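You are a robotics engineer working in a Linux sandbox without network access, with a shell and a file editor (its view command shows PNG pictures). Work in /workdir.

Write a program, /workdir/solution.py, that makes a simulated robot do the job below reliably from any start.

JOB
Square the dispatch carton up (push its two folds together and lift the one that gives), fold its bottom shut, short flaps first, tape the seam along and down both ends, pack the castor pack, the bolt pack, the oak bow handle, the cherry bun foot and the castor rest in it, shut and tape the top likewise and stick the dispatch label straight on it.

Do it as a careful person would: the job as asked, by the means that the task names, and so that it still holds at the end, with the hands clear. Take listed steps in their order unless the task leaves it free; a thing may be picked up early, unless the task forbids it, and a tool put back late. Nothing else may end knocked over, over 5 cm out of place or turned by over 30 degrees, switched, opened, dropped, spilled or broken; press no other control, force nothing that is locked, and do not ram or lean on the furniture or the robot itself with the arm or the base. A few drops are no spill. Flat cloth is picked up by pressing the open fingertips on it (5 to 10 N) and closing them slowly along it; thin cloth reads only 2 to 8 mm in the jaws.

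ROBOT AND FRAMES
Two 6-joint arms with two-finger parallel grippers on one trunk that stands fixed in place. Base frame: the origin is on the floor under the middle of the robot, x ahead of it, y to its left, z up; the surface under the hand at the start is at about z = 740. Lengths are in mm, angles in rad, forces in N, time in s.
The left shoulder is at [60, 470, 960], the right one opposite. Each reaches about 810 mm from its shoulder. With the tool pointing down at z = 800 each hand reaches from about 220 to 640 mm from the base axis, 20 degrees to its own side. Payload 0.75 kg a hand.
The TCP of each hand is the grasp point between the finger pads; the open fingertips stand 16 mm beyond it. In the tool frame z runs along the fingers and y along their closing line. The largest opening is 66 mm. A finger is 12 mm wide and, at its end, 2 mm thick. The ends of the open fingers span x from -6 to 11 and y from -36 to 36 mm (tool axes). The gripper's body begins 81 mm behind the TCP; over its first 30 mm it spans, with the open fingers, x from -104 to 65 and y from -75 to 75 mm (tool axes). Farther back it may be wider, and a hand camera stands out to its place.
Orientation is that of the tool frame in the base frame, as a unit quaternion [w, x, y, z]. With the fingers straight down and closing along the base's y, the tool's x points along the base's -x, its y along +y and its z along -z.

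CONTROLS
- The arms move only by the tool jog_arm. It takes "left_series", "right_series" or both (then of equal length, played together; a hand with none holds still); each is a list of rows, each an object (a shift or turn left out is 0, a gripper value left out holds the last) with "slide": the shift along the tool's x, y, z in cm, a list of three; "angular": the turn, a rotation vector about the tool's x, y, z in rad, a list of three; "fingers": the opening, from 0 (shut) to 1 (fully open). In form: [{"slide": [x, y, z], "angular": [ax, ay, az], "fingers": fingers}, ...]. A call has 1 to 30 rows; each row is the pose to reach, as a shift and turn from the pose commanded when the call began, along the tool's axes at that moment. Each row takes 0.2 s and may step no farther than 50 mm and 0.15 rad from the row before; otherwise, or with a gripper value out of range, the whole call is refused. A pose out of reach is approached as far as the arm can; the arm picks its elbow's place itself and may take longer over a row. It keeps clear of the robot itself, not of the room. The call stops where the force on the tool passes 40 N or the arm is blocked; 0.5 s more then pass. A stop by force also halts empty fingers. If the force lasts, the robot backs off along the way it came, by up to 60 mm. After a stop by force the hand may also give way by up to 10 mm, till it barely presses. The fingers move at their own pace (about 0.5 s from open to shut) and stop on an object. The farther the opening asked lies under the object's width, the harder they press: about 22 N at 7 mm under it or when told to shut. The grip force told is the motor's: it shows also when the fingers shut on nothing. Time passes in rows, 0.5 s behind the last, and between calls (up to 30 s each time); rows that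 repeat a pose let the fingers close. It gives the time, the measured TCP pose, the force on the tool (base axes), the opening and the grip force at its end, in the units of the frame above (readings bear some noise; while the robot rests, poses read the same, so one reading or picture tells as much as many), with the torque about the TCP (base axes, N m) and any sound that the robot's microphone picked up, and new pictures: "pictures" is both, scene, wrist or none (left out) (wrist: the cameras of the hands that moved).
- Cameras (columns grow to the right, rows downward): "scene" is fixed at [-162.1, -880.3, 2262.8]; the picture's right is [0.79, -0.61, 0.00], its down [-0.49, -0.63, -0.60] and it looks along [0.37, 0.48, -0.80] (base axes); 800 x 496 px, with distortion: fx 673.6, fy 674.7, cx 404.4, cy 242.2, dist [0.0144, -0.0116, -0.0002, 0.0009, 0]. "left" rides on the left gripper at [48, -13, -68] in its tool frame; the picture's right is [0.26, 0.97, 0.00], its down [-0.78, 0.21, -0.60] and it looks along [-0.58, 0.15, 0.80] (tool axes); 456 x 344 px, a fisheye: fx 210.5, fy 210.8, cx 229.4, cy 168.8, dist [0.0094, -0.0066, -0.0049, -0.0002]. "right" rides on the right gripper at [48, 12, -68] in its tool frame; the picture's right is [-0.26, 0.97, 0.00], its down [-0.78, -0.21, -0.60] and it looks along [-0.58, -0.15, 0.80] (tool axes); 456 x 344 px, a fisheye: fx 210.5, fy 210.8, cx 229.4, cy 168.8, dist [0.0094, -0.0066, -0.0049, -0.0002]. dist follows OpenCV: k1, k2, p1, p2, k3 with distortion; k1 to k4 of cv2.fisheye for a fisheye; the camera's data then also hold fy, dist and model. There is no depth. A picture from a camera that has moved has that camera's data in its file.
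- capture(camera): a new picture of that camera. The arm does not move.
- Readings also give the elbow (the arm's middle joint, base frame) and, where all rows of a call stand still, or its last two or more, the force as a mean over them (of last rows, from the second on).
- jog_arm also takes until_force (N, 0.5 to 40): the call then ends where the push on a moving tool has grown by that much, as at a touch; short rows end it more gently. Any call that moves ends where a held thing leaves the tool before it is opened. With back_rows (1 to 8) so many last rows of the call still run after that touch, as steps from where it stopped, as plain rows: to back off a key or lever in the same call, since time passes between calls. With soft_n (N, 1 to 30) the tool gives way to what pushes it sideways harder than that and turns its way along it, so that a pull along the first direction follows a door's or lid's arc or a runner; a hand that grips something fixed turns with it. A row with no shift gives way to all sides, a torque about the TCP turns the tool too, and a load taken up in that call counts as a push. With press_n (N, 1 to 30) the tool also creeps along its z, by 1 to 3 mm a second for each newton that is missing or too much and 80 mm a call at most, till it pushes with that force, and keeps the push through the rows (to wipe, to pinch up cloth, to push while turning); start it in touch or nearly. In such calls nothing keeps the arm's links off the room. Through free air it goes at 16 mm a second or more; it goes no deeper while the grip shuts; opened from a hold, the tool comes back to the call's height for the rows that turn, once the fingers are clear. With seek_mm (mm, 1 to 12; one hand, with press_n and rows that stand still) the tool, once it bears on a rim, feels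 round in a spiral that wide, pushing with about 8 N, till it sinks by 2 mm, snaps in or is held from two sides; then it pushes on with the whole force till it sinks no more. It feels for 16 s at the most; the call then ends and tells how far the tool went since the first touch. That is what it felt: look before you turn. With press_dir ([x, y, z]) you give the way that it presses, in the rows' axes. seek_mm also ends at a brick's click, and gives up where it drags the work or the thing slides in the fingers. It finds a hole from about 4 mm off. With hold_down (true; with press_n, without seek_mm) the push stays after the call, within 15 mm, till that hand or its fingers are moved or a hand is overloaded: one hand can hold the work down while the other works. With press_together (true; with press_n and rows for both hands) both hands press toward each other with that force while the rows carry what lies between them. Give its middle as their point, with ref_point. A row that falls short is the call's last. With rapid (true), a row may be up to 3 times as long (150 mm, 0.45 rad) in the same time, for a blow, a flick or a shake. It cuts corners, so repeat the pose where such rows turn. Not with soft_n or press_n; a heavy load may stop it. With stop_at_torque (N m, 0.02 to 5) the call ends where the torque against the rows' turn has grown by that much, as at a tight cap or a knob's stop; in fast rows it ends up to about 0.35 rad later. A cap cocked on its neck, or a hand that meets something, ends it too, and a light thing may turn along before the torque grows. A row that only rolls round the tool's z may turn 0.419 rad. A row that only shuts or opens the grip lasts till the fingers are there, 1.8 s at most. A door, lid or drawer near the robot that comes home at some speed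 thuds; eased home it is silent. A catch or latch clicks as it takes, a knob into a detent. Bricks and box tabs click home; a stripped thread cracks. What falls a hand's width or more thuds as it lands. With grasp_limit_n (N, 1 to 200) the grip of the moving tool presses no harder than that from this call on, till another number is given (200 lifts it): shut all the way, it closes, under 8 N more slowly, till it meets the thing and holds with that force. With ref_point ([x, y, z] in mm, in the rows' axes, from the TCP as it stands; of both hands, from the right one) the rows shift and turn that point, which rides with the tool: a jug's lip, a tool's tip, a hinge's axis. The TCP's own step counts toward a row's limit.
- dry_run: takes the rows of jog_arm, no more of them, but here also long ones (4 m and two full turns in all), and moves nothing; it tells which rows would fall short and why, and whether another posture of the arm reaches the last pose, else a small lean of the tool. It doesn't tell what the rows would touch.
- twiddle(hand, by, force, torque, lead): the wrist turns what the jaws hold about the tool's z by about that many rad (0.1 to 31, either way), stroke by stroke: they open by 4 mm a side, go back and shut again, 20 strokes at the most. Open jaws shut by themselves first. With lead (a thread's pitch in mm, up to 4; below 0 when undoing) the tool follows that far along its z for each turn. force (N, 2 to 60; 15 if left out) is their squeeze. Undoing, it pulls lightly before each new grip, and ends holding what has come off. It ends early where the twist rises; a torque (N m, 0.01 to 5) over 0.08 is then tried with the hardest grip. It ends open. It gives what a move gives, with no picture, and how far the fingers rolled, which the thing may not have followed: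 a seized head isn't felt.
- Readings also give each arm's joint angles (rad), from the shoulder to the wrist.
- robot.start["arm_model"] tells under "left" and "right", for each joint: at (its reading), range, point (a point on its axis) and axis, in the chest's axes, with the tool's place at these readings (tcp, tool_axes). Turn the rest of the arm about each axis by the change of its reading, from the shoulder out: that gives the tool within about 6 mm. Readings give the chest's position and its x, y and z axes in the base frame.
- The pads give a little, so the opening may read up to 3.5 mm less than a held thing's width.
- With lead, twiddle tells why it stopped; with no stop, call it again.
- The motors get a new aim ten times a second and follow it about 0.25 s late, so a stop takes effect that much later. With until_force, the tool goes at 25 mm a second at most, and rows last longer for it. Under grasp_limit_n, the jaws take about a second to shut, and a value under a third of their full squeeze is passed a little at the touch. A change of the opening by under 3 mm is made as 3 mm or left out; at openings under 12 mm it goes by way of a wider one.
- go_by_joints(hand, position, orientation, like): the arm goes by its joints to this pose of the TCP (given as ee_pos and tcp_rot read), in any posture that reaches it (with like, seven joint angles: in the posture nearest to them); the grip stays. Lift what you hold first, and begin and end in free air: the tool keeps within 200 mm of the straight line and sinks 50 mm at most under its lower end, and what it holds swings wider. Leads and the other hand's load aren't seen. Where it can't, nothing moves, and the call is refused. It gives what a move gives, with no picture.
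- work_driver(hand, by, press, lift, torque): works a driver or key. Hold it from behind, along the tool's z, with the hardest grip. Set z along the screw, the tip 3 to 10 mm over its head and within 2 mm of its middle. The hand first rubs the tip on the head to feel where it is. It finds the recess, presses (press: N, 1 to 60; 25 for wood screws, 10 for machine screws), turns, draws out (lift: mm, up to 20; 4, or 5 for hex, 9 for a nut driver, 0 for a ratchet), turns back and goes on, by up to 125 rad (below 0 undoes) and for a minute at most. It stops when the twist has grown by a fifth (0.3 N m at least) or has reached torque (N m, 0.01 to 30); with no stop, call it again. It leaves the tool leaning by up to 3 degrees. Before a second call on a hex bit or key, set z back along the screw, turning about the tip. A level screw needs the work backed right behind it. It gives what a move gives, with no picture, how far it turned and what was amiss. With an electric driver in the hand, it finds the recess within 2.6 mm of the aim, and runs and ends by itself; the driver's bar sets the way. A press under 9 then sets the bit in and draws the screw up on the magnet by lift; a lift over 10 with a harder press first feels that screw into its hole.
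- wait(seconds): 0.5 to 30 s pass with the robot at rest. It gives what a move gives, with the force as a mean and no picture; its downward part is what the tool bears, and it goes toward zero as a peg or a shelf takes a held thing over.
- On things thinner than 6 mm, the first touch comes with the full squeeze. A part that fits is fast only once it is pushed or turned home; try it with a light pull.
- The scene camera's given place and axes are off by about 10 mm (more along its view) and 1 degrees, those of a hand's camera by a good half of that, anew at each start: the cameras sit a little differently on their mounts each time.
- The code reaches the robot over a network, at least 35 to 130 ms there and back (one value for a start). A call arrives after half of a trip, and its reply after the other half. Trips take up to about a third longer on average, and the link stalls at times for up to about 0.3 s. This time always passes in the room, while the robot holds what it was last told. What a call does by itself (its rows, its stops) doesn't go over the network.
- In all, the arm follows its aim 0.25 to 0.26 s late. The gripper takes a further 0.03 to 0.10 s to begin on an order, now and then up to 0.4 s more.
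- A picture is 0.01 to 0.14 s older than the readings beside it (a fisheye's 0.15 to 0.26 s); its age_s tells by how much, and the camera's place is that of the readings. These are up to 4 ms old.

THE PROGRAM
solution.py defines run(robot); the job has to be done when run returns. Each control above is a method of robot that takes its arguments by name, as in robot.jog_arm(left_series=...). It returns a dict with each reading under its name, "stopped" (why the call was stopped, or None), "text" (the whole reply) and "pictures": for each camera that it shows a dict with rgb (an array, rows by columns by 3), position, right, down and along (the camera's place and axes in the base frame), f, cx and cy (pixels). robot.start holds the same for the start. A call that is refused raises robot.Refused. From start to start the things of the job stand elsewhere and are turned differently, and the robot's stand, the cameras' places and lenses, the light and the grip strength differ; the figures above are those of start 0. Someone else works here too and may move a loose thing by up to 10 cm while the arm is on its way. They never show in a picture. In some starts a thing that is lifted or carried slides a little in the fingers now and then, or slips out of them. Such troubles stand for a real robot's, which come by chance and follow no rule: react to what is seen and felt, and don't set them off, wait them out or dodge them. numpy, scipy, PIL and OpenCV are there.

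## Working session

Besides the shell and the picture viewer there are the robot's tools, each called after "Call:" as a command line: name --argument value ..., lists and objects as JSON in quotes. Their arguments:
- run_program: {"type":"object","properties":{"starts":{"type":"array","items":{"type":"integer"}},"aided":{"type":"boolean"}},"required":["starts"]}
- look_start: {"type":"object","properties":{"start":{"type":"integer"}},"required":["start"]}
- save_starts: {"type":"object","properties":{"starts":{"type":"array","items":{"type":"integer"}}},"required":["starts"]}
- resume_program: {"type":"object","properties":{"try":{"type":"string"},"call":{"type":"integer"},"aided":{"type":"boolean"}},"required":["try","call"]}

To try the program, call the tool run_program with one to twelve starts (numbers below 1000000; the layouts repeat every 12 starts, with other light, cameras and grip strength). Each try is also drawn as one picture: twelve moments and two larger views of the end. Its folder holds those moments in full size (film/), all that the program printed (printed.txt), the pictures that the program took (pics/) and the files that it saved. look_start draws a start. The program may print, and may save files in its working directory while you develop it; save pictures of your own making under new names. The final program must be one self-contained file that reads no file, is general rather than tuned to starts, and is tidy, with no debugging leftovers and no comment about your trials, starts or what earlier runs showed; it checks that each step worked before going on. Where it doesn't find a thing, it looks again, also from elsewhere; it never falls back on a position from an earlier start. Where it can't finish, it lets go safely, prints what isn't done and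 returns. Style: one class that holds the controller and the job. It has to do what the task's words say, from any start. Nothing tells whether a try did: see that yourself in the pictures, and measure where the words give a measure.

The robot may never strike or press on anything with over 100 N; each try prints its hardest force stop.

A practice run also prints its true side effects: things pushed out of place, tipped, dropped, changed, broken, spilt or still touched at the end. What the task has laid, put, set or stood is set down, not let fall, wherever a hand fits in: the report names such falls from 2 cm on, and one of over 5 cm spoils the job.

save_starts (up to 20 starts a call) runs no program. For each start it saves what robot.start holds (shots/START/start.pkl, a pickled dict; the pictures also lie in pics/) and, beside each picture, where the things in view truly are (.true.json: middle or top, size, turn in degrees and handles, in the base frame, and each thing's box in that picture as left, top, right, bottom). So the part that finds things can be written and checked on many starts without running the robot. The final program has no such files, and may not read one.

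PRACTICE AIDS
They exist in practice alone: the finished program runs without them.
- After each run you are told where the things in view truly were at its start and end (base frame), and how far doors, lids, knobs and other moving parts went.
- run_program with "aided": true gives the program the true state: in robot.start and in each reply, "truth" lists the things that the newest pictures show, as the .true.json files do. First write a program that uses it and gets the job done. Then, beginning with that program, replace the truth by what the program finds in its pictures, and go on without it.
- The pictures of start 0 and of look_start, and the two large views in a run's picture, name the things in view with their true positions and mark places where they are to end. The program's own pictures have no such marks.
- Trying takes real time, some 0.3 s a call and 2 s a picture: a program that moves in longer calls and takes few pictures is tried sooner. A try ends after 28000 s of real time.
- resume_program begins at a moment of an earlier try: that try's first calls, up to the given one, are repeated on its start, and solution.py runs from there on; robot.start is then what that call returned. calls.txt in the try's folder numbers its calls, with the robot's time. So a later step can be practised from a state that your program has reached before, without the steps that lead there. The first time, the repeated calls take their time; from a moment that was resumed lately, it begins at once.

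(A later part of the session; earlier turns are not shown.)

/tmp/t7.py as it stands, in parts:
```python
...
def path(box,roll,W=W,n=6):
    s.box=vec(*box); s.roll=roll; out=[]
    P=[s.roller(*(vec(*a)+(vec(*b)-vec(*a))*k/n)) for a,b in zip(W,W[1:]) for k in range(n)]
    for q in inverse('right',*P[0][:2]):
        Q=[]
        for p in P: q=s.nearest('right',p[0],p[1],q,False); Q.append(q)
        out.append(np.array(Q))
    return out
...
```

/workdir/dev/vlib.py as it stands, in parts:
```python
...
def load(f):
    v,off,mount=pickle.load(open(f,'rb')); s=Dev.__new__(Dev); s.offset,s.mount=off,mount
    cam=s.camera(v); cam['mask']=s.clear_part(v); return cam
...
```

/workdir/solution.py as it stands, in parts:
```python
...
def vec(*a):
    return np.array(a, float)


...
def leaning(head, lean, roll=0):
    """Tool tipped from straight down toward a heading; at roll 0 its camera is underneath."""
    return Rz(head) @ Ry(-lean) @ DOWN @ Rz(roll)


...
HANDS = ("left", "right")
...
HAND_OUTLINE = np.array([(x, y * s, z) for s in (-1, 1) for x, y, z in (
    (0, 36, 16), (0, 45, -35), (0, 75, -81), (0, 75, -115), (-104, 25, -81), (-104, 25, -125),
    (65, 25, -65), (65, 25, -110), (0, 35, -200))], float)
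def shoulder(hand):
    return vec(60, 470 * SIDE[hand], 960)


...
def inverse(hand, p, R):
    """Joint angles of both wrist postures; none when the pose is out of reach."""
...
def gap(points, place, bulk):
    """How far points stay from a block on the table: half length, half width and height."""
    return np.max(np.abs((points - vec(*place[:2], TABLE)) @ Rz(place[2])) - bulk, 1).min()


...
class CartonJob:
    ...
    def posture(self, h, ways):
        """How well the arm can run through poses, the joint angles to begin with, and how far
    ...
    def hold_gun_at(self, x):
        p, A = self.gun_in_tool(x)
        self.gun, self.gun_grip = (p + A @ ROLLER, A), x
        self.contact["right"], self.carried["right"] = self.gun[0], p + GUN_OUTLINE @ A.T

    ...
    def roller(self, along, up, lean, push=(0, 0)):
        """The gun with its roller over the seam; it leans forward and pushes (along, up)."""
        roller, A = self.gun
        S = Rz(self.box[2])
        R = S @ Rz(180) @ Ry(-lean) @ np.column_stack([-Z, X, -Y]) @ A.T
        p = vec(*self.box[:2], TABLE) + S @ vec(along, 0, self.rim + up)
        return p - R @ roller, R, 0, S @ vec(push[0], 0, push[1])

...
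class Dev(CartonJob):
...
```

```bash
cd /workdir; cat dev/e0.py dev/e.py dev/zdev.py; cat dev/mk.sh dev/mall dev/sum dev/lg; cat dev/mock.py; cat dev/vlib.py; cat dev/rec.py
```

```text
    def init_job(self): pass
    def showgun(s,tag): G(s,tag,False)
    def showfit(s,cams,model,best):
        if s.mock: return
        s.P('   fit',s.n,best[0],'q%.2f'%best[1],'err',best[0][:3]-s.truebox() if 'carton' in s.T() and any(k+' wall' in s.T() for k in('left','right','back')) else None,*[fit([c],model,best[0],TAN,vec(30,30,10,.1))[0][:3]-best[0][:3] for c in cams if len(cams)>1])
def see(s,tag):
    s.call('capture',camera='scene'); s.show(tag)
def G(s,tag,pic=True):
    h='right'
    if pic: s.call('capture',camera='scene')
    g=s.truth.get('red tape gun',dict(centre=(0,0,0),handles=[(1,1,1)])); p,R=s.pose(h); c=R.T@(vec(*g['centre'])-p); k=R.T@(vec(*g['handles'][0])-p)
    tb=s.tb
    d=c-k; u=unit(d*vec(1,0,1)); tw=np.degrees(np.arctan2(-d[1],norm(d[[0,2]])))-10.8
    ut=u*cosd(tw)-Y*sind(tw); vt=-Y*cosd(tw)-u*sind(tw); rt=k+236*ut-33*vt
    s.snap(); B=Rz(-s.box[2]); m=B@(p+R@s.gun[0]-vec(*s.box[:2],TABLE+s.rim)) if hasattr(s,'gun') else ''
    s.P(s.n,tag,'g%.0f tw%.1f'%(np.degrees(np.arctan2(u[0],u[2])),tw),'true',(Rz(-tb[2])@(vec(*g['handles'][0])+R@(rt-k)-vec(*tb[:2],TABLE+s.rim))).round(),'model',np.round(m) if len(m) else '','F',B@s.force(h))
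    if s.mock: u=vec(sind(67),0,cosd(67)); rt=180*u+33*Y
    return rt, np.column_stack([u,-Y,np.cross(u,-Y)])
def IT(s):
    try: b=s.truebox()
    except Exception: return 'no box'
    S=Rz(b[2]); return ' | '.join(f"{n.split()[-1][0]+n[0]} {(S.T@(vec(*t['centre'])-vec(*b[:2],TABLE))).round().astype(int).tolist()} y{wrap(t['yaw']-b[2],180):.0f} t{t['tilt']}" for n,t in s.T().items() if n in [i.name for i in ITEMS] and norm(vec(*t['centre'][:2])-s.box[:2])<150)
def LB(s,tag,pic=True):
    if pic: s.call('capture',camera='scene')
    t=s.T().get('label'); b=s.tb; B=Rz(-s.box[2]); o=vec(*s.box[:2],TABLE+s.rim)
    s.P(s.n,tag,*[f'{h[0]} {(B@(s.tip(h)-o)).round()} F{(B@s.force(h)).round()}' for h in HANDS],'label',t and ((Rz(-b[2])@(vec(*t['centre'])-vec(*b[:2],TABLE+s.rim))).round(),round(wrap(t['yaw']+90-b[2],180)),t['tilt']))
def exp(s):
    s.run()

import pickle, os, sys, traceback, time
np.set_printoptions(precision=1, suppress=True, linewidth=200)
GUNS={k:(t['centre'][0]-38,t['centre'][1]-18,t['yaw']) for k,t in pickle.load(open('/workdir/dev/guns.pkl','rb')).items()}
class Dev(CartonJob):
    mock=property(lambda s:type(s.robot).__name__=='Mock')
    def T(s): return {k:t for k,t in s.truth.items() if t['t']==s.now['t']}
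    def ang(s):
        T=s.T(); return next((T[k]['now'] if k!='back wall' else 180-T[k]['now'] for k in('left wall','right wall','back wall') if k in T),-1)
    def __init__(s,robot):
        s.n=0; s.f=open('log.txt','w'); s.rec=[]; s.quiet=False; s.vn=0; s.robot=robot; s.now=dict(robot.start); s.truth={}
        if s.now['t']>0:
            sn=[pickle.load(open(f,'rb')) for f in open('/workdir/dev/resume.txt').read().split()[-6:][::-1]]
            d=lambda x:abs(x[0]['t']-s.now['t'])+sum(norm(vec(*x[0][h+'_ee_pos'])-s.now[h+'_ee_pos']) for h in HANDS)
            sn=min(sn,key=d); s.contact={h:np.zeros(3) for h in HANDS}; s.rack=0.; s.spots={}; s.heard=[]; s.__dict__.update({k:v for k,v in sn[1].items() if k not in('rim','bulk')}); s.P('resumed',s.n,round(d(sn),1))
        else: super().__init__(robot)
        s.upd(robot.start)
    def upd(s,r):
        for t in r.get('truth') or []:
            k=t['name'].replace('dispatch ','').replace('carton ',''); o=s.truth.get(k)
            if o and 'now' not in t and k!='inside' and s.now['t']-o['t']<9 and norm(vec(*t['centre'])-o['centre'])>12 and min(norm(s.pose(h)[0]-c) for h in HANDS for c in (t['centre'],o['centre']))>(260 if k=='carton' else 110) and not(k in[i.name for i in ITEMS] and norm(vec(*t['centre'][:2])-s.box[:2])<150): s.P('  MOVED',s.n,k,o['centre'],t['centre'])
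            s.truth[k]=dict(t,t=s.now['t'])
    def joints(s,h): return s.plan[h] if s.mock and h in s.plan else super().joints(h)
    def fit_box(s,*a,**k):
        if s.mock: s.former=None; return True
        return super().fit_box(*a,**k)
    def bare_spots(s):
        r=super().bare_spots(); return 0 if s.mock else r
    def measure_gun(s,*a,**k):
        if not s.mock: super().measure_gun(*a,**k)
    def label_skew(s):
        try: return super().label_skew()
        except Trouble:
            if s.mock: return 0
            raise
    def let_go(s):
        s.P('Traceback',*[f'{f.name}:{f.lineno}' for f in traceback.extract_tb(sys.exc_info()[2])],repr(sys.exc_info()[1])); super().let_go()
    def pick(s,item):
        s.item=item.grip; super().pick(item)
    def fit_item(s,cams,item,x,*a):
        if not s.mock:
            r=super().fit_item(cams,item,x,*a); t=s.T().get(item.name)
            if t and r[1]>.55 and len(cams)==1: s.P('   item',s.n,item.name[:8],r[0],'q%.2f'%r[1],'err',r[0][:2]-t['centre'][:2],'%.1f'%wrap(r[0][2]-t['yaw'],180))
            return r
        t=s.truth[item.name]; return s.__dict__.get('pulled',{}).get(item.name,vec(*t['centre'][:2],t['yaw'])),1
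    def locate(s,cams,model,x,*a):
        if not s.mock: return super().locate(cams,model,x,*a)
        if model is gun_solids: return vec(*GUNS.get(s.layout,(450,-360,0))),1
        if model is flat_solids: return x,1
        t=s.truth['label']; return vec(*t['centre'][:2],t['yaw']+90),1
    layout=property(lambda s:s.robot.layout)
    def calibrate(s):
        if not s.mock:
            f=super().calibrate(); s.P('cal',f,*[np.degrees(x) for x in s.offset.values()]); return f
        b=s.truth['front bottom flap']; a=wrap(heading(b['axis'])-90,180); return vec(*(vec(*b['centre'])+Rz(a)@X*94)[:2],a)
    @property
    def tb(s):
        try: s._tb=s.truebox()
        except Exception: pass
        return s.__dict__.get('_tb',s.box)
    def pull_closer(s,item,spot,far):
        r=super().pull_closer(item,spot,far); s.__dict__.setdefault('pulled',{})[item.name]=r; return r
    def width(s,h): return max(super().width(h),22 if h=='right' else s.__dict__.get('item',0)) if s.mock else super().width(h)
    def truebox(s):
        if s.mock: return s.box
        T=s.T(); c=vec(*T['carton']['centre'][:2]); a=Rz(T['carton']['yaw'])@X; hd=s.box[2]+wrap(heading(a)-s.box[2],180); n=(Rz(hd)@Y)[:2]
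        w=[vec(*T[k]['centre'][:2]) for k in('left wall','right wall','back wall') if k in T]
        n=n*np.sign((w[0]-c)@n); m=c+87*n
        if 'back wall' in T: m=(c+T['back wall']['centre'][:2])/2
        return vec(*(m+s.gauge),hd)
    gauge=vec(0,0)
    def snap(s):
        if s.mock: return
        d={k:v for k,v in s.__dict__.items() if k not in('robot','f','rec','now') and not callable(v)}
        os.makedirs('snaps',exist_ok=True); pickle.dump(({k:v for k,v in s.now.items() if k!='pictures'},d),open('snaps/%d.pkl'%s.n,'wb'))
    def P(s,*a): print(*a,file=s.f,flush=True)
    def call(s,name,**a):
        r=super().call(name,**a); s.n+=1; s.upd(r); s.rec.append({k:v for k,v in r.items() if k!='pictures'})
        extra=[l for l in r['text'].split('\n') if l and not l.startswith(('left_','right_','t:','chest')) and 'joints allow' not in l and 'stops so far' not in l]
        if extra and name!='capture': s.P('  >>',s.n,' | '.join(extra)[:150])
        return r
    def as_view(s,h,pic):
        v=super().as_view(h,pic); v['truth']={k:t for k,t in s.truth.items() if t['t']==s.now['t']}; v['n']=s.n
        os.makedirs('views',exist_ok=True); pickle.dump((v,s.offset,s.mount),open('views/%03d_%s.pkl'%(s.n,h[0]),'wb'))
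        return v
    def tr(s):
        T={k:t for k,t in s.truth.items() if t['t']==s.now['t']}; o=''
        if 'carton' in T: c=T['carton']; o+=f"C{c['centre']} y{c['yaw']} t{c['tilt']} "
        o+='a=%.1f '%s.ang()
        for k,t in sorted(T.items()):
            if 'now' in t and 'wall' not in k and abs(t['now'])>2: o+=''.join(w[0]+(w[1] if w in('back','bottom') else '') for w in k.split()[:2])+f"={t['now']:.0f} "
        return o.replace('.0','')
    def show(s,tag='',hs=()):
        o=f'[{s.n}] {tag} t={s.now["t"]:.1f} '+s.tr()
        for h in hs:
            h={'l':'left','r':'right'}[h[0]]
            p,R=s.pose(h); c,C=s.goal[h][:2]
            o+=f'\n    {h[0]} p={p} e={p-c} re={np.degrees(rotvec(R@C.T))} F={s.force(h)} g={s.width(h)}'
        s.P(o); s.snap()
    def play(s,*a,**k):
        super().play(*a,**k); ok=True
        if s.mock: s.P('  mock',s.n,*[f'{h[0]}:{np.degrees(s.plan[h]).round().astype(int).tolist()} m{np.degrees(joint_margin(s.plan[h])):.0f}' for h in a[0]])
        if ok: s.rec[-1]['cmd']=dict(s.sent)
        s.snap()
        return ok
def logged(name):
    f=getattr(Dev,name)
    def g(s,*a,**k):
        r=f(s,*a,**k); s.show(name); return r
    setattr(Dev,name,g)
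for name in 'square_up tumble shift fold_short_flaps fold_long_flaps seal pack label'.split(): logged(name)
def run(robot):
    s=Dev(robot); t=time.time()
    try: exp(s)
    except Exception: s.P('Traceback',*[f'{f.name}:{f.lineno}' for f in traceback.extract_tb(sys.exc_info()[2])],repr(sys.exc_info()[1]))
    s.P('real %.0f s, sim %.0f s'%(time.time()-t,s.now['t'])); pickle.dump(s.rec,open('rec.pkl','wb'))
#!/bin/bash
cd /workdir/dev; cat p?.py e0.py ${1:-e.py} zdev.py > ../solution.py; python3 -m py_compile ../solution.py && echo ok
#!/bin/bash
cd /workdir; for k in ${@:-0 1 2 3 4 5 6 7 8 9 10 11}; do echo -n "$k "; python3 dev/mock.py $k | tail -1; done
#!/bin/bash
# short summary of runs
for d in "$@"; do echo "== $d: $(grep -h 'Stopped\|is packed' $d/printed.txt | tail -1)"; /workdir/dev/lg $d | grep -E '!!|stopped|Traceback|MOVED|real |   label|castor rest p|thud|q0\.[0-5]' | cut -c1-230; done
#!/bin/bash
d=${1:-$(/workdir/dev/L)}; sed 's/a=89\.. //; s/[a-z]*bo=90 //g; s/\[ */[/g; s/  */ /g; s/\. / /g; s/\.\]/]/g' $d/log.txt | cut -c1-260
"""mock.py START | mock.py RUNDIR CALL : kinematics only"""
import sys,os,pickle,json,glob,numpy as np
sys.path.insert(0,'/workdir'); import solution as S
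from scipy.spatial.transform import Rotation as Rot
class Refused(Exception): pass
class Mock:
    mock=True; Refused=Refused
    def __init__(s,a):
        k=a[0] if len(a)==1 else str(int(a[0].rstrip('/').split('start')[-1].split('_')[0])%12)
        s.layout=int(k); s.start=pickle.load(open(f'/workdir/shots/{k}/start.pkl','rb')); s.pics=s.start['pictures']
        s.start['truth']=list({t['name']:t for f in glob.glob(f'/workdir/shots/{k}/pics/*.true.json') for t in json.load(open(f))['things']}.values())
        s.cmd={}; s.seat={}
        for h in S.HANDS:
            p,R=s.pose(h); c=s.pics[h]; s.seat[h]=(R.T@(c['position']-p),R.T@np.array([c['right'],c['down'],c['along']]).T)
        if len(a)>1: f=f'{a[0]}/snaps/{a[1]}.pkl'; open('/workdir/dev/resume.txt','a').write(f+'\n'); sn=pickle.load(open(f,'rb')); s.start={**sn[0],'pictures':{}}
        s.now=dict(s.start); s.cmd={h:s.pose(h) for h in S.HANDS}
        if len(a)>1: s.cmd=dict(sn[1]['sent'])
    def pose(s,h):
        w,x,y,z=s.start[h+'_tcp_rot']; return np.array(s.start[h+'_ee_pos']),Rot.from_quat([x,y,z,w]).as_matrix()
    def put(s,h,p,R,q=None):
        q=S.CartonJob.nearest(h,p,R,np.delete(np.array(s.now[h+'_joint angles']),2) if q is None else q,False)
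        x,y,z,w=Rot.from_matrix(R).as_quat(); s.now.update({h+'_ee_pos':list(p),h+'_tcp_rot':[w,x,y,z],h+'_joint angles':list(np.insert(q,2,0))})
    def out(s,dt,**k): s.now['t']+=dt; return {**s.now,'stopped':None,'text':'','pictures':{},'heard':'rip, snap',**k}
    def jog_arm(s,**a):
        for h in S.HANDS:
            rows=a.get(h+'_series')
            if not rows: continue
            assert len(rows)<=30; n=len(rows); p0,R0=last=s.cmd[h]
            for r in rows:
                p,R=p0+R0@np.array(r['slide'])*10,R0@S.rot(r['angular'])
                assert S.norm(p-last[0])<=50 and S.norm(S.rotvec(R@last[1].T))<=.15; last=p,R; s.put(h,p,R); s.now[h+'_grip_width']=r['fingers']*66
            s.cmd[h]=last
        return s.out(.2*n+.6)
    def go_by_joints(s,hand,position,orientation,like):
        w,x,y,z=orientation; s.cmd[hand]=np.array(position),Rot.from_quat([x,y,z,w]).as_matrix(); s.put(hand,*s.cmd[hand],np.delete(np.array(like),2)); return s.out(2)
    def wait(s,seconds): return s.out(seconds)
    def capture(s,camera):
        c=dict(s.pics[camera])
        if camera in s.cmd:
            p,R=s.cmd[camera]; c['position']=p+R@s.seat[camera][0]; c['right'],c['down'],c['along']=(R@s.seat[camera][1]).T
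        return {'stopped':None,'text':'','pictures':{camera:c}}
a=[os.path.abspath(sys.argv[1]),sys.argv[2]] if len(sys.argv)>2 else sys.argv[1:]
m=Mock(a); os.makedirs('/tmp/mock',exist_ok=True); os.chdir('/tmp/mock'); S.run(m)
t=open('log.txt').read(); print(*[l for l in t.split('\n') if 'Traceback' in l or '!!' in l][:3],t.split('\n')[-2])
import sys,glob,pickle,time; sys.path.insert(0,'/workdir')
from solution import *
from PIL import Image
def load(f):
    v,off,mount=pickle.load(open(f,'rb')); s=Dev.__new__(Dev); s.offset,s.mount=off,mount
    cam=s.camera(v); cam['mask']=s.clear_part(v); return cam
def truebox(T,head=90):
    if 'carton' not in T: return None
    c=vec(*T['carton']['centre'][:2]); hd=head+wrap(T['carton']['yaw']-head,180); n=(Rz(hd)@Y)[:2]
    if T['carton']['tilt']<20 or T['carton']['tilt']>160: m=c
    elif 'back wall' in T: m=(c+T['back wall']['centre'][:2])/2
    else:
        w=[vec(*T[k]['centre'][:2]) for k in('left wall','right wall') if k in T]
        if not w: return None
        m=c+86.75*n*np.sign((w[0]-c)@n)
    return vec(*m,hd)
def draw(cam,solids,col=(0,255,255),im=None,k=1,spacing=5):
    im=cv2.resize(cam['rgb'],None,fx=k,fy=k,interpolation=cv2.INTER_CUBIC) if im is None else im
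    W,T,N=outline(cam,solids,spacing)
    for u in project(cam,W@np.vstack(solids)): 
        a,b=np.round((u+.5)*k-.5).astype(int)
        if 0<=b<im.shape[0] and 0<=a<im.shape[1]: im[b:b+k,a:a+k]=col
    return im
def sheet(ims,cols=3,out='/tmp/a.png'):
    ims=list(ims)+[ims[0]*0]*(-len(ims)%cols); Image.fromarray(np.vstack([np.hstack(ims[i:i+cols]) for i in range(0,len(ims),cols)])).save(out)
def locate_item(cams,item):
    spots=grid(np.arange(220,800,8),np.arange(40,560,8),[TABLE+item.size[2]])
    model=lambda x:lying(item.shape,x)
    score=np.max([sample(tinted(c['rgb'],item.tint,2)*c['mask'],project(c,spots)) for c in cams],0)
    found=[]
    for _ in range(8):
        k=score.argmax()
        if score[k]<40: break
        x=np.r_[spots[k,:2],0]; score[np.linalg.norm(spots-spots[k],axis=1)<45]=0
        x=search(cams,model,x,item.tint,item.size[0]/2,[0] if item.round else range(0,180,12))
        found.append(fit(cams,model,x,item.tint,vec(20,20,.1 if item.round else 20),(5,3),4)[::-1])
    return sorted(found,key=lambda f:-f[0])
"""rec.py RUN from to : readings per call"""
import sys,pickle,numpy as np
np.set_printoptions(precision=0,suppress=True)
r=pickle.load(open(sys.argv[1]+'/rec.pkl','rb')); a,b=int(sys.argv[2]),int(sys.argv[3])
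for i,x in list(enumerate(r))[a:b]:
    o=f"{i} t={x.get('t')} "
    for h in('left','right'):
        if h+'_ee_pos' in x:
            o+=f"{h[0]} {np.array(x[h+'_ee_pos'])} F{np.array(x[h+'_force'])} "
            if 'cmd' in x: o+=f"e{np.array(x[h+'_ee_pos'])-x['cmd'][h][0]} "
    for t in x.get('truth') or []:
        if t['name']=='dispatch carton': o+=f"C{t['centre']} {t['yaw']} {t['tilt']} "
        if t['name'].endswith('left wall'): o+=f"a={t['now']} {t['centre']}"
    print(o)
```

```bash
cd /workdir; dev/lg runs/076_start28 | sed -n '/^\[.*shift/,$p' | grep -v '^ fit' | tail -60; cat runs/076_start28/printed.txt | tail -20
```

```text
[78] shift t=170.1 C[370, -133, 876] y-45 t90 lbo=88 rbo=88 
[87] flat 5 t=183.3 C[361, -141, 876] y-46 t90 a=88.6 fbo=3 
[94] flat -0 t=193.1 C[358, -144, 876] y-46 t90 a=88.6 ft=4 
[99] fold_long_flaps t=203.2 C[360, -142, 876] y-47 t90 babo=53 fbo=51 lbo=88 rbo=88 
 find tape gun [376.8 -371.1 -1.6] 0.991304347826087
 near [-2.1 1.5 -0 ] 0.9155844155844156
 near [-1.6 0.5 0.5] 0.84375
 in hand [-0.1 2.2 38.6 -0.2] 0.90
110 measured g35 tw-0.6 true [-324 129 -15] model [-329 115 -8] F [0.2 -1 -6.7]
 !! lay_tape the tape gun sits badly in the hand
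 in hand [-0.8 4.8 34.8 1 ] 0.98
121 measured g36 tw-0.5 true [-321 130 -18] model [-319 122 -21] F [-0.3 0.1 -3.4]
 find tape gun [374.6 -366.7 -2.3] 0.9758064516129032
 near [-1.5 -1.5 0.8] 0.935064935064935
 near [-1 0.3 0.4] 0.84375
 in hand [-1.1 1.8 38.5 -0.2] 0.92
138 measured g34 tw-0.6 true [-320 129 -18] model [-323 122 -7] F [0.2 -0.2 -6.3]
 !! lay_tape the tape gun sits badly in the hand
 in hand [-1.4 4.1 34.2 0.8] 0.98
149 measured g35 tw-0.2 true [-317 129 -21] model [-316 122 -22] F [0.8 0.4 -3.2]
 find tape gun [373.9 -365.3 -2.1] 0.959349593495935
 near [-2.6 -0.9 0.6] 0.8636363636363636
 near [-0.9 0.4 0.1] 0.8515625
 in hand [-0.2 3 38.7 -0.3] 0.94
166 measured g35 tw-0.8 true [-318 129 -17] model [-321 121 -8] F [-0.1 -0.4 -6.1]
 !! lay_tape the tape gun sits badly in the hand
 in hand [-0.6 4.7 34.7 0.7] 1.00
177 measured g35 tw-1.1 true [-315 129 -19] model [-313 121 -20] F [-0.2 -0.6 -2.9]
 find tape gun [371.9 -363.9 -2.2] 0.9761904761904762
 near [-1.6 -1.3 0.6] 0.9090909090909091
 near [-2 0.7 0.3] 0.84375
 >> 193 stopped in row 6 (right hand): the held thing left the tool; the commanded pose is now the measured one
 !! lay_tape a move ended early: stopped in row 6 (right hand): the held thing left the tool; the commanded pose is now the measured one
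Traceback run:1773 g:1916 seal:1720 insist:733 lay_tape:1701 take_gun:1300 move:632 play:1908 play:604 Trouble('a move ended early: stopped in row 6 (right hand): the held thing left the tool; the commanded pose is now the measured one')
real 544 s, sim 330 s
Stopped because a move ended early: stopped in row 6 (right hand): the held thing left the tool; the commanded pose is now the measured one. Not done: tape the bottom, stand it upright, pack it, fold its top shut, tape the top, label it.
```

```bash
cd /workdir; dev/lg runs/076_start23 | tail -62; cat runs/076_start23/printed.txt | tail -20
```

```text
120 (-135, -52, -35, (8, 1)) g56 tw2.6 true [-134 1 -50] model [-134 -3 -50] F [-9 -1 -3.8]
 >> 121 heard: rip
121 (-135, -6, -25, (7, 3)) g56 tw6.1 true [-134 -5 -5] model [-125 -6 1] F [-6.8 0.4 -7 ]
 in hand [7.1 -0.3 55.1 8.4] 0.97
122 measured g56 tw6.1 true [-134 -5 -5] model [-125 -9 1] F [-6.8 0.4 -7 ]
 >> 123 heard: rip, rip, rip
123 (-65, 13, 20, (2, -14)) g56 tw0.6 true [-53 4 12] model [-60 -1 10] F [-0.5 1.1 10.1]
 in hand [5.7 0.3 57.5 1.9] 0.94
126 measured g56 tw0.5 true [-53 4 12] model [-60 7 10] F [-1 0.6 10.5]
 >> 127 heard: rip
127 (20, 13, 23, (2, -14)) g57 tw0.9 true [33 -1 12] model [27 1 10] F [-2.1 1.5 6.6]
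 in hand [6.4 1.1 55.5 2.9] 0.94
128 measured g57 tw0.9 true [33 -1 12] model [27 -5 10] F [-2.1 1.5 6.6]
 >> 129 heard: rip, rip
129 (100, 13, 35, (2, -11)) g57 tw0.4 true [117 6 12] model [109 1 10] F [-2.8 1.2 4.3]
 in hand [5.8 0.9 55.6 2.8] 0.97
130 measured g57 tw0.4 true [117 6 12] model [109 1 10] F [-2.8 1.2 4.3]
131 (136, -8, 62, (-1, -3)) g57 tw0.2 true [146 7 -14] model [139 1 -13] F [0 -0.7 -2.9]
 in hand [6.6 1.4 54.3 2.7] 0.97
132 measured g57 tw0.1 true [146 8 -14] model [139 -3 -13] F [0 -0.7 -2.9]
 >> 133 heard: rip
133 (135, -50, 62, (-9, -2)) g57 tw-2.5 true [136 7 -55] model [123 -2 -48] F [6.4 -0.1 -2.1]
 >> 134 heard: snap
134 (136, -55, 36, (-6, -1)) g57 tw-4.4 true [143 3 -58] model [121 -5 -52] F [7 -3 -3]
135 (185, 30, 35) g56 tw-4.1 true [206 6 29] model [185 -2 34] F [-4.9 4.6 -6.3]
 in hand [6.4 1.1 49.6 1.5] 0.94
138 measured g50 tw-0.9 true [-439 53 24] model [-437 47 24] F [0.1 -0.8 -2.6]
 fit 149 [416.5 -79.1 134.8 -1.3] q0.79 err [-8.5 0.9 0.8] [0.5 3 0.2] [6.7 -6.2 -0.3] [0.5 0.2 0.5]
 fit 149 [416.9 -78.8 134.6 -1.4] q0.63 err [-8.1 1.2 0.6] [2.3 0.5 0.3] [-0.6 0.6 -0.3] [0.3 -0.3 0.8]
 glow [37 38 38 37 37 38 37 36 36 34 36 35 25 26 33 30 26 0 31 33 31]
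 !! bare
 fit 152 [416.5 -80.1 134.3 -0.2] q0.83 err [-8.5 -0.1 0.3] [-0.6 -0.7 0.4] [0.8 0.2 -0.6]
 find tape gun [509.5 -340.5 -8.4] 0.9867549668874173
 near [0.9 1.1 0.1] 1.0
 near [0.2 -0.2 0.2] 0.8951612903225806
 in hand [1.4 -2.3 58.6 0.1] 0.96
163 measured g56 tw-0.8 true [-435 49 40] model [-433 46 45] F [-0.1 -0.1 -6.8]
 fit 166 [416.1 -81 134.9 -0.1] q0.97 err [-8.9 -1 0.9]
 astride 4
 >> 170 stopped in row 25 (right hand): the held thing left the tool; the commanded pose is now the measured one
 !! lay_tape a move ended early: stopped in row 25 (right hand): the held thing left the tool; the commanded pose is now the measured one
 MOVED 171 red tape gun [560.0, -355.0, 971.0] [733.0, -443.0, 789.0]
 fit 176 [415.8 -83 134.8 -0.1] q0.95 err [-11.2 0 0.8]
 find tape gun [639.9 -424.6 -14.1] 0.2702702702702703
 find tape gun [634.1 -427.3 -14.7] 0.22580645161290322
 find tape gun [648.9 -423.6 -9.6] 0.3617021276595745
 find tape gun [649.1 -417.5 -16.2] 0.3076923076923077
 !! lay_tape the tape gun was not found
 fit 190 [418.4 -83.4 134.9 -0.6] q0.81 err [-8.6 -0.4 0.9] [0.2 -0.4 0.2] [-0.1 0.1 -0.2]
 find tape gun [661.6 -451.2 7.9] 0.21495327102803738
 find tape gun [648.9 -399.2 -25.1] 0.32653061224489793
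 find tape gun [586.6 -437.4 -3.5] 0.13513513513513514
 find tape gun [661.2 -402 -32 ] 0.296
 !! lay_tape the tape gun was not found
 fit 204 [418.3 -83.2 135.1 -0.9] q0.89 err [-8.7 -0.2 1.1] [-0 0.3 -0.1] [1 -0.9 -0.3]
 find tape gun [283.3 -302.2 -21.5] 0.044444444444444446
 find tape gun [754.2 -468.3 -32.2] 0.2198581560283688
 find tape gun [651.6 -442.9 5.3] 0.3120567375886525
 find tape gun [660.3 -399.9 -34.2] 0.3412698412698413
 !! lay_tape the tape gun was not found
Traceback run:1773 g:1916 seal:1720 insist:733 lay_tape:1699 return_gun:1712 take_gun:1280 find_gun:1270 find_thing:1267 Trouble('the tape gun was not found')
real 721 s, sim 390 s
Stopped because the tape gun was not found. Not done: tape the bottom, stand it upright, pack it, fold its top shut, tape the top, label it.
```

```bash
cd /workdir; cat > /tmp/ff.py <<'E'
import pickle,glob,sys,re,numpy as np
for d in sorted(glob.glob('runs/07[2-6]_start*')):
    try: r=pickle.load(open(d+'/rec.pkl','rb'))
    except Exception: continue
    f=[x['right_finger_force'] for x in r if 'right_grip_width' in x and 17<x['right_grip_width']<27 and x['right_finger_force']>5]
    w=[x['right_grip_width'] for x in r if 'right_grip_width' in x and 17<x['right_grip_width']<27 and x['right_finger_force']>5]
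    t=open(d+'/log.txt').read()
    g=re.findall(r'measured g(\d+)',t)
    if f: print(d[5:], 'F %.1f'%np.median(f),'w %.1f'%np.median(w),' '.join(g))
E
python3 /tmp/ff.py
```

```text
072_start13 F 33.0 w 21.7 57 55
072_start15 F 31.9 w 21.7 57 56
072_start17 F 31.1 w 21.8 56 51
072_start19 F 30.9 w 21.8 55 54
073_start12 F 29.0 w 21.8 57 56
073_start14 F 23.1 w 22.5 55 53
073_start16 F 32.9 w 21.8 55 55 58 45
074_start12 F 28.9 w 21.6 56 55 56 58 57 58 58 44 56 55 55 57 57 58 58 45
074_start14 F 23.0 w 22.0 55 54 56 57 57 56 57 37 37 36 37 38 38 38 36 37 38 38 38 36 37 38 38 38 40 37 57 55 58 58 60 60 61 37
074_start16 F 33.0 w 21.8 53 53 53 55 55 55 55 42 51 50 51 52 52 52 53 42
074_start20 F 28.0 w 21.7 55 54 54 56 55 55 56 47 56 56 56 56 57 57 58 41
076_start18 F 33.1 w 21.6 56 55 56 58 58 59 58 52 57 56 56 58 58 58 59 50
076_start21 F 32.9 w 21.8 56 54 55 56 57 57 58 54 55 54 55 56 56 56 57 45
076_start22 F 33.0 w 21.8 56 55 56 57 57 57 57 52 55 54 55 55 55 55 55 49
076_start23 F 32.0 w 21.8 56 56 56 56 57 57 57 50 56
076_start25 F 27.9 w 21.8 56 56 56 57 57 57 58 40 56 55 55 56 57 57 57 41 55 55 57 55 55 57 56 56 57 42
076_start27 F 33.0 w 21.6 56 55 56 58 57 58 58 52 56 56 56 57 57 58 57 43
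076_start28 F 24.1 w 21.8 35 36 34 35 35 35
076_start29 F 33.0 w 21.7 56 55 55 57 56 56 57 45 56 55 55 56 57 57 58 41
```

```bash
cd /workdir; ls runs/076_start28 runs/076_start28/film; sed -n 100,112p runs/076_start28/calls.txt | cut -c1-200; ls runs/076_start28/pics | head -80 | tr '\n' ' '
```

```text
runs/076_start28:
calls.txt
film
film.png
log.txt
pics
printed.txt
rec.pkl
snaps
solution.py
views

runs/076_start28/film:
00_0s.png
01_19s.png
02_41s.png
03_57s.png
04_87s.png
05_108s.png
06_139s.png
07_178s.png
08_212s.png
09_249s.png
10_292s.png
11_330s.png
100 206.2 s jog_arm
101 206.3 s capture
102 211.7 s jog_arm
103 211.8 s capture
104 213.2 s jog_arm
105 213.3 s capture
106 214.8 s jog_arm
107 216.4 s jog_arm
108 217.8 s jog_arm
109 220.8 s jog_arm
110 220.9 s capture
111 221.7 s jog_arm
112 222.7 s jog_arm
000_left.json 000_left.png 000_right.json 000_right.png 000_scene.json 000_scene.png 005_left.json 005_left.png 006_right.json 006_right.png 008_left.json 008_left.png 009_right.json 009_right.png 012_left.json 012_left.png 013_right.json 013_right.png 015_left.json 015_left.png 016_right.json 016_right.png 019_left.json 019_left.png 020_right.json 020_right.png 022_left.json 022_left.png 023_right.json 023_right.png 026_left.json 026_left.png 027_right.json 027_right.png 030_right.json 030_right.png 032_left.json 032_left.png 033_right.json 033_right.png 061_left.json 061_left.png 062_right.json 062_right.png 075_left.json 075_left.png 076_right.json 076_right.png 084_left.json 084_left.png 085_right.json 085_right.png 097_left.json 097_left.png 098_right.json 098_right.png 121_left.json 121_left.png 122_right.json 122_right.png 124_right.json 124_right.png 127_right.json 127_right.png 129_right.json 129_right.png 134_right.json 134_right.png 137_left.json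 137_left.png 144_left.json 144_left.png 146_right.json 146_right.png 155_right.json 155_right.png 157_right.json 157_right.png 159_right.json 159_right.png 
```

```bash
cd /workdir; cat > /tmp/sl.py <<'E'
import pickle,sys,numpy as np
np.set_printoptions(precision=0,suppress=True)
r=pickle.load(open(sys.argv[1]+'/rec.pkl','rb')); a,b=int(sys.argv[2]),int(sys.argv[3])
for i,x in list(enumerate(r,1))[a-1:b]:
    o=f"{i} t={x.get('t')} "
    h='right'
    if h+'_ee_pos' in x: o+=f"{np.array(x[h+'_ee_pos'])} F{np.array(x[h+'_force'])} w{x[h+'_grip_width']} f{x[h+'_finger_force']} {x.get('heard')} {str(x['stopped'])[:50]}"
    for t in x.get('truth') or []:
        if 'gun' in t['name']: o+=f" G{t['centre']} y{t['yaw']} t{t['tilt']}"
    print(o)
E
python3 /tmp/sl.py runs/076_start28 189 198; echo; python3 /tmp/sl.py runs/076_start23 159 173; echo; python3 /tmp/sl.py runs/076_start25 338 362; dev/lg runs/076_start25 | grep -A22 '>> 343'
```

```text
189 t=None  G[417.0, -345.0, 769.0] y-2.0 t0
190 t=313.2 [ 372. -377.  769.] F[-1.  0.  1.] w49.9 f0.1 None None G[417.0, -345.0, 769.0] y-2.0 t0
191 t=315.0 [ 372. -377.  768.] F[-2.  1.  1.] w21.8 f23.6 None None G[417.0, -345.0, 769.0] y-2.0 t0
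192 t=316.4 [ 374. -374.  800.] F[ 1.  1. -6.] w21.8 f24.0 None None G[418.0, -346.0, 796.0] y-2.0 t11
193 t=318.6 [ 379. -367.  881.] F[0. 0. 0.] w0.0 f17.9 None stopped in row 6 (right hand): the held thing left G[395.0, -355.0, 769.0] y-7.0 t0
194 t=321.8 [ 379. -360. 1111.] F[-0.  1. -2.] w0.0 f17.5 None None
195 t=322.6 [ 379. -360. 1113.] F[-0.  0. -1.] w0.0 f17.7 None None
196 t=323.4 [ 380. -360. 1122.] F[ 0.  1. -1.] w0.0 f18.0 None None
197 t=324.5 [ 380. -360. 1132.] F[ 0. -0. -2.] w0.0 f17.9 None None
198 t=325.3 [ 380. -360. 1132.] F[-1.  0. -1.] w0.0 f17.4 None None

159 t=295.7 [ 517. -339.  771.] F[-2. -0.  1.] w49.6 f0.1 None None G[559.0, -330.0, 769.0] y-9.0 t0
160 t=297.3 [ 519. -340.  771.] F[-2.  0.  2.] w21.8 f32.2 None None G[560.0, -329.0, 769.0] y-9.0 t0
161 t=298.7 [ 518. -340.  799.] F[ 2.  1. -7.] w21.8 f31.7 None None G[560.0, -330.0, 797.0] y-9.0 t0
162 t=301.7 [ 517. -366.  970.] F[ 0.  0. -7.] w21.8 f32.0 None None G[560.0, -355.0, 968.0] y-9.0 t0
163 t=None  G[559.0, -355.0, 968.0] y-9.0 t0
164 t=302.6 [ 517. -366.  971.] F[ 0.  0. -5.] w21.8 f31.7 None None G[559.0, -355.0, 968.0] y-9.0 t0
165 t=303.7 [ 517. -366.  971.] F[ 1.  0. -6.] w21.8 f32.4 None None G[560.0, -355.0, 969.0] y-9.0 t0
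166 t=None  G[560.0, -355.0, 969.0] y-9.0 t0
167 t=305.5 [ 518. -366.  972.] F[ 1.  0. -6.] w21.8 f31.8 None None G[560.0, -355.0, 970.0] y-9.0 t0
168 t=306.3 [ 518. -366.  972.] F[ 1. -1. -6.] w21.8 f31.8 None None G[560.0, -355.0, 970.0] y-9.0 t0
169 t=308.5 [ 518. -366.  973.] F[ 1.  1. -5.] w21.8 f31.4 None None G[560.0, -355.0, 971.0] y-9.0 t0
170 t=314.6 [ 648. -317. 1070.] F[ 1.  0. -0.] w0.0 f21.8 None stopped in row 25 (right hand): the held thing lef
171 t=317.2 [ 646. -316. 1119.] F[ 0.  0. -2.] w0.0 f22.2 None None G[733.0, -443.0, 789.0] y137.0 t90
172 t=318.0 [ 646. -316. 1119.] F[-0.  0. -2.] w0.0 f22.1 None None G[733.0, -443.0, 789.0] y137.0 t90
173 t=318.8 [ 646. -316. 1128.] F[ 0. -0. -1.] w0.0 f22.1 None None G[733.0, -443.0, 789.0] y137.0 t90

338 t=652.9 [ 244.   86. 1039.] F[ 1.  0. -6.] w23.3 f28.1 snap None G[257.0, 72.0, 1014.0] y-46.0 t91
339 t=654.8 [ 244.   86. 1040.] F[ 0.  0. -6.] w23.3 f27.6 None None G[257.0, 72.0, 1015.0] y-46.0 t91
340 t=659.8 [ 456. -371.  970.] F[ 3.  1. -5.] w21.8 f27.9 None None G[492.0, -348.0, 961.0] y2.0 t15
341 t=None  G[492.0, -348.0, 961.0] y2.0 t15
342 t=660.7 [ 456. -371.  970.] F[ 3.  1. -4.] w21.8 f28.0 None None G[492.0, -348.0, 961.0] y2.0 t15
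343 t=663.2 [ 468. -368.  818.] F[ 1. -1.  1.] w0.0 f21.9 None stopped in row 9 (right hand): the held thing left G[483.0, -344.0, 769.0] y-9.0 t0
344 t=666.7 [ 468. -368. 1107.] F[-0.  0. -0.] w0.0 f21.7 None None G[483.0, -344.0, 769.0] y-9.0 t0
345 t=667.5 [ 468. -368. 1108.] F[ 0.  1. -0.] w0.0 f22.2 None None G[483.0, -344.0, 769.0] y-9.0 t0
346 t=668.4 [ 470. -396. 1118.] F[ 1.  0. -0.] w0.0 f21.6 None None
347 t=670.4 [ 460. -370.  977.] F[-2.  0. -1.] w0.0 f21.2 None None G[483.0, -344.0, 769.0] y-9.0 t0
348 t=673.2 [ 460. -369.  977.] F[-1.  0. -0.] w0.0 f21.8 None None G[483.0, -344.0, 769.0] y-9.0 t0
349 t=None  G[483.0, -344.0, 769.0] y-9.0 t0
350 t=675.6 [ 402. -341. 1009.] F[-2. -1. -1.] w65.9 f0.2 None None G[483.0, -344.0, 769.0] y-9.0 t0
351 t=None  G[483.0, -344.0, 769.0] y-9.0 t0
352 t=677.3 [ 416. -362.  899.] F[0. 2. 1.] w50.0 f0.0 None None G[483.0, -344.0, 769.0] y-9.0 t0
353 t=None  G[483.0, -344.0, 769.0] y-9.0 t0
354 t=678.7 [ 429. -364.  831.] F[-0.  0.  2.] w50.0 f0.0 None None G[483.0, -344.0, 769.0] y-9.0 t0
355 t=None  G[483.0, -344.0, 769.0] y-9.0 t0
356 t=680.3 [ 455. -362.  775.] F[-1. -1.  1.] w50.0 f0.0 None None G[483.0, -344.0, 769.0] y-9.0 t0
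357 t=681.9 [ 456. -362.  775.] F[-1.  0.  2.] w21.8 f28.6 None None G[484.0, -343.0, 769.0] y-9.0 t0
358 t=683.2 [ 456. -363.  806.] F[ 2.  0. -6.] w21.8 f27.7 None None G[486.0, -342.0, 801.0] y-9.0 t1
359 t=686.3 [ 445. -370.  972.] F[ 0.  1. -6.] w21.8 f28.2 None None G[482.0, -353.0, 971.0] y-8.0 t1
360 t=None  G[482.0, -353.0, 971.0] y-8.0 t1
361 t=687.6 [ 457. -369.  971.] F[-2. -1. -5.] w21.8 f28.3 None None G[492.0, -347.0, 971.0] y2.0 t1
362 t=None  G[492.0, -346.0, 971.0] y2.0 t1
 >> 343 stopped in row 9 (right hand): the held thing left the tool; the commanded pose is now the measured one
 !! return_gun a move ended early: stopped in row 9 (right hand): the held thing left the tool; the commanded pose is now the measured one
 fit 349 [420.4 -91.1 135 0.9] q0.84 err [2.9 -1.1 1 ]
 fit 349 [420.4 -91.1 135 0.9] q0.65 err [2.9 -1.1 1 ]
 find tape gun [447.5 -352.7 -7.5] 1.0
 near [-1.1 0 0 ] 0.987012987012987
 near [-0.5 0.3 0.1] 0.8461538461538461
 in hand [-2.3 -1.5 55.3 0 ] 0.98
360 measured g55 tw-1.2 true [-378 90 124] model [-371 90 123] F [0.6 -1 -5.8]
 in hand [-2.1 -0.6 55.1 0.3] 0.98
362 measured g55 tw-1.1 true [-369 52 124] model [-363 54 124] F [1 2.1 -4.6]
 fit 373 [418.3 -91.8 133.8 0.9] q0.45 err [0.8 -1.8 -0.2] [-3.1 -2.1 -1.9] [2.8 5.1 0.9] [-1.8 0.3 0.9]
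 glow [4 31 37 37 37 38 37 38 35 33 33 34 33 34 34 25 26 22 31 33 29]
 !! bare
 fit 376 [419.8 -89.9 134.5 0.9] q0.76 err [2.3 0.1 0.5] [0.7 -0.9 0.2] [1.9 2.2 -0.6]
 find tape gun [460 -355.6 2.2] 0.9810126582278481
 near [-1.2 -0.7 0.4] 1.0
 near [-0.3 -0.1 0.8] 0.8153846153846154
 in hand [-4.4 -0.9 55.9 -0.3] 0.98
387 measured g57 tw-1.8 true [-370 55 126] model [-366 54 124] F [0.8 -1.6 -5.9]
 fit 390 [420.9 -90.7 135 0.9] q0.95 err [2.4 0.7 1 ]
 astride 5
 in hand [-2.7 -4.5 55.7 0.4] 0.98
```

```bash
cd /workdir; cat > /tmp/g35.py <<'E'
import sys; sys.path.insert(0,'/workdir')
from solution import *
s=Dev.__new__(Dev); s.offset={h:np.zeros(6) for h in HANDS}; s.contact={}; s.carried={}
s.plan={'right':inverse('right',vec(480,-365,970),leaning(0,33,180))[0]}
C=((-200, 0, -35), (-135, -60, -35), (-120, 16, -5), (-60, 13, 20), (60, 13, 25), (140, -5, 62),(135, -48, 62),(136,-55,36), (185, 30, 35))
def m(box,g,roll):
    s.box=vec(*box); s.roll=roll; s.hold_gun_at(vec(0,-2,g,0))
    W=[s.roller(*w) for w in C]
    r=s.posture('right',W)
    rad=min(np.hypot(*(w[0]-200*w[1][:,2]-shoulder('right'))[:2]) for w in W)
    low=min(gap(w[0]+HAND_OUTLINE@w[1].T,s.box,vec(124,89,s.rim+4)) for w in W)
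    return np.degrees(r[2]),rad,low
for box in ((425,-75,135),(414,-88,131),(425,-75,120),(400,-75,135),(400,-50,135),(400,-100,135),(380,-100,145),(425,-75,150),(400,-100,120),(380,-75,120)):
    print(box,*['| g%d '%g+' '.join('%4.0f'%m(box,g,roll)[0] for roll in (180,0))+' r%3.0f c%2.0f'%m(box,g,0)[1:] for g in (35,42,48,55,62)])
E
python3 /tmp/g35.py
```

```text
(425, -75, 135) | g35 -516 -498 r423 c104 | g42 -490    6 r404 c105 | g48   14   12 r389 c106 | g55   14   14 r373 c102 | g62   14   14 r360 c96
(414, -88, 131) | g35 -495 -503 r409 c104 | g42 -498 -495 r390 c105 | g48    4    8 r374 c106 | g55   14   14 r358 c102 | g62   14   14 r344 c96
(425, -75, 120) | g35 -510 -501 r398 c104 | g42 -513 -488 r378 c105 | g48 -491 -501 r364 c106 | g55 -496 -501 r348 c102 | g62 -505 -502 r335 c96
(400, -75, 135) | g35 -513 -498 r408 c104 | g42 -490    6 r389 c105 | g48   14   12 r373 c106 | g55   14   14 r357 c102 | g62   14   14 r344 c96
(400, -50, 135) | g35 -513 -504 r429 c104 | g42 -512 -500 r409 c105 | g48 -492    3 r394 c106 | g55   14   10 r377 c102 | g62   14   14 r364 c96
(400, -100, 135) | g35 -490    7 r388 c104 | g42   14   14 r369 c105 | g48   14   14 r353 c106 | g55   14   14 r338 c102 | g62   14   14 r324 c96
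(380, -100, 145) | g35 -516 -516 r371 c104 | g42 -516   12 r352 c105 | g48    5   14 r338 c106 | g55   14   14 r323 c102 | g62   14   14 r312 c96
(425, -75, 150) | g35 -516 -516 r412 c104 | g42 -516 -516 r392 c105 | g48 -516 -516 r377 c106 | g55 -516 -516 r361 c102 | g62 -516 -516 r347 c96
(400, -100, 120) | g35 -506 -512 r364 c104 | g42 -508 -496 r345 c105 | g48 -493 -510 r330 c106 | g55 -502 -500 r315 c102 | g62 -490    2 r302 c96
(380, -75, 120) | g35 -496 -493 r358 c104 | g42 -501 -512 r339 c105 | g48 -515 -499 r324 c106 | g55 -492 -513 r309 c102 | g62 -502 -501 r296 c96
```

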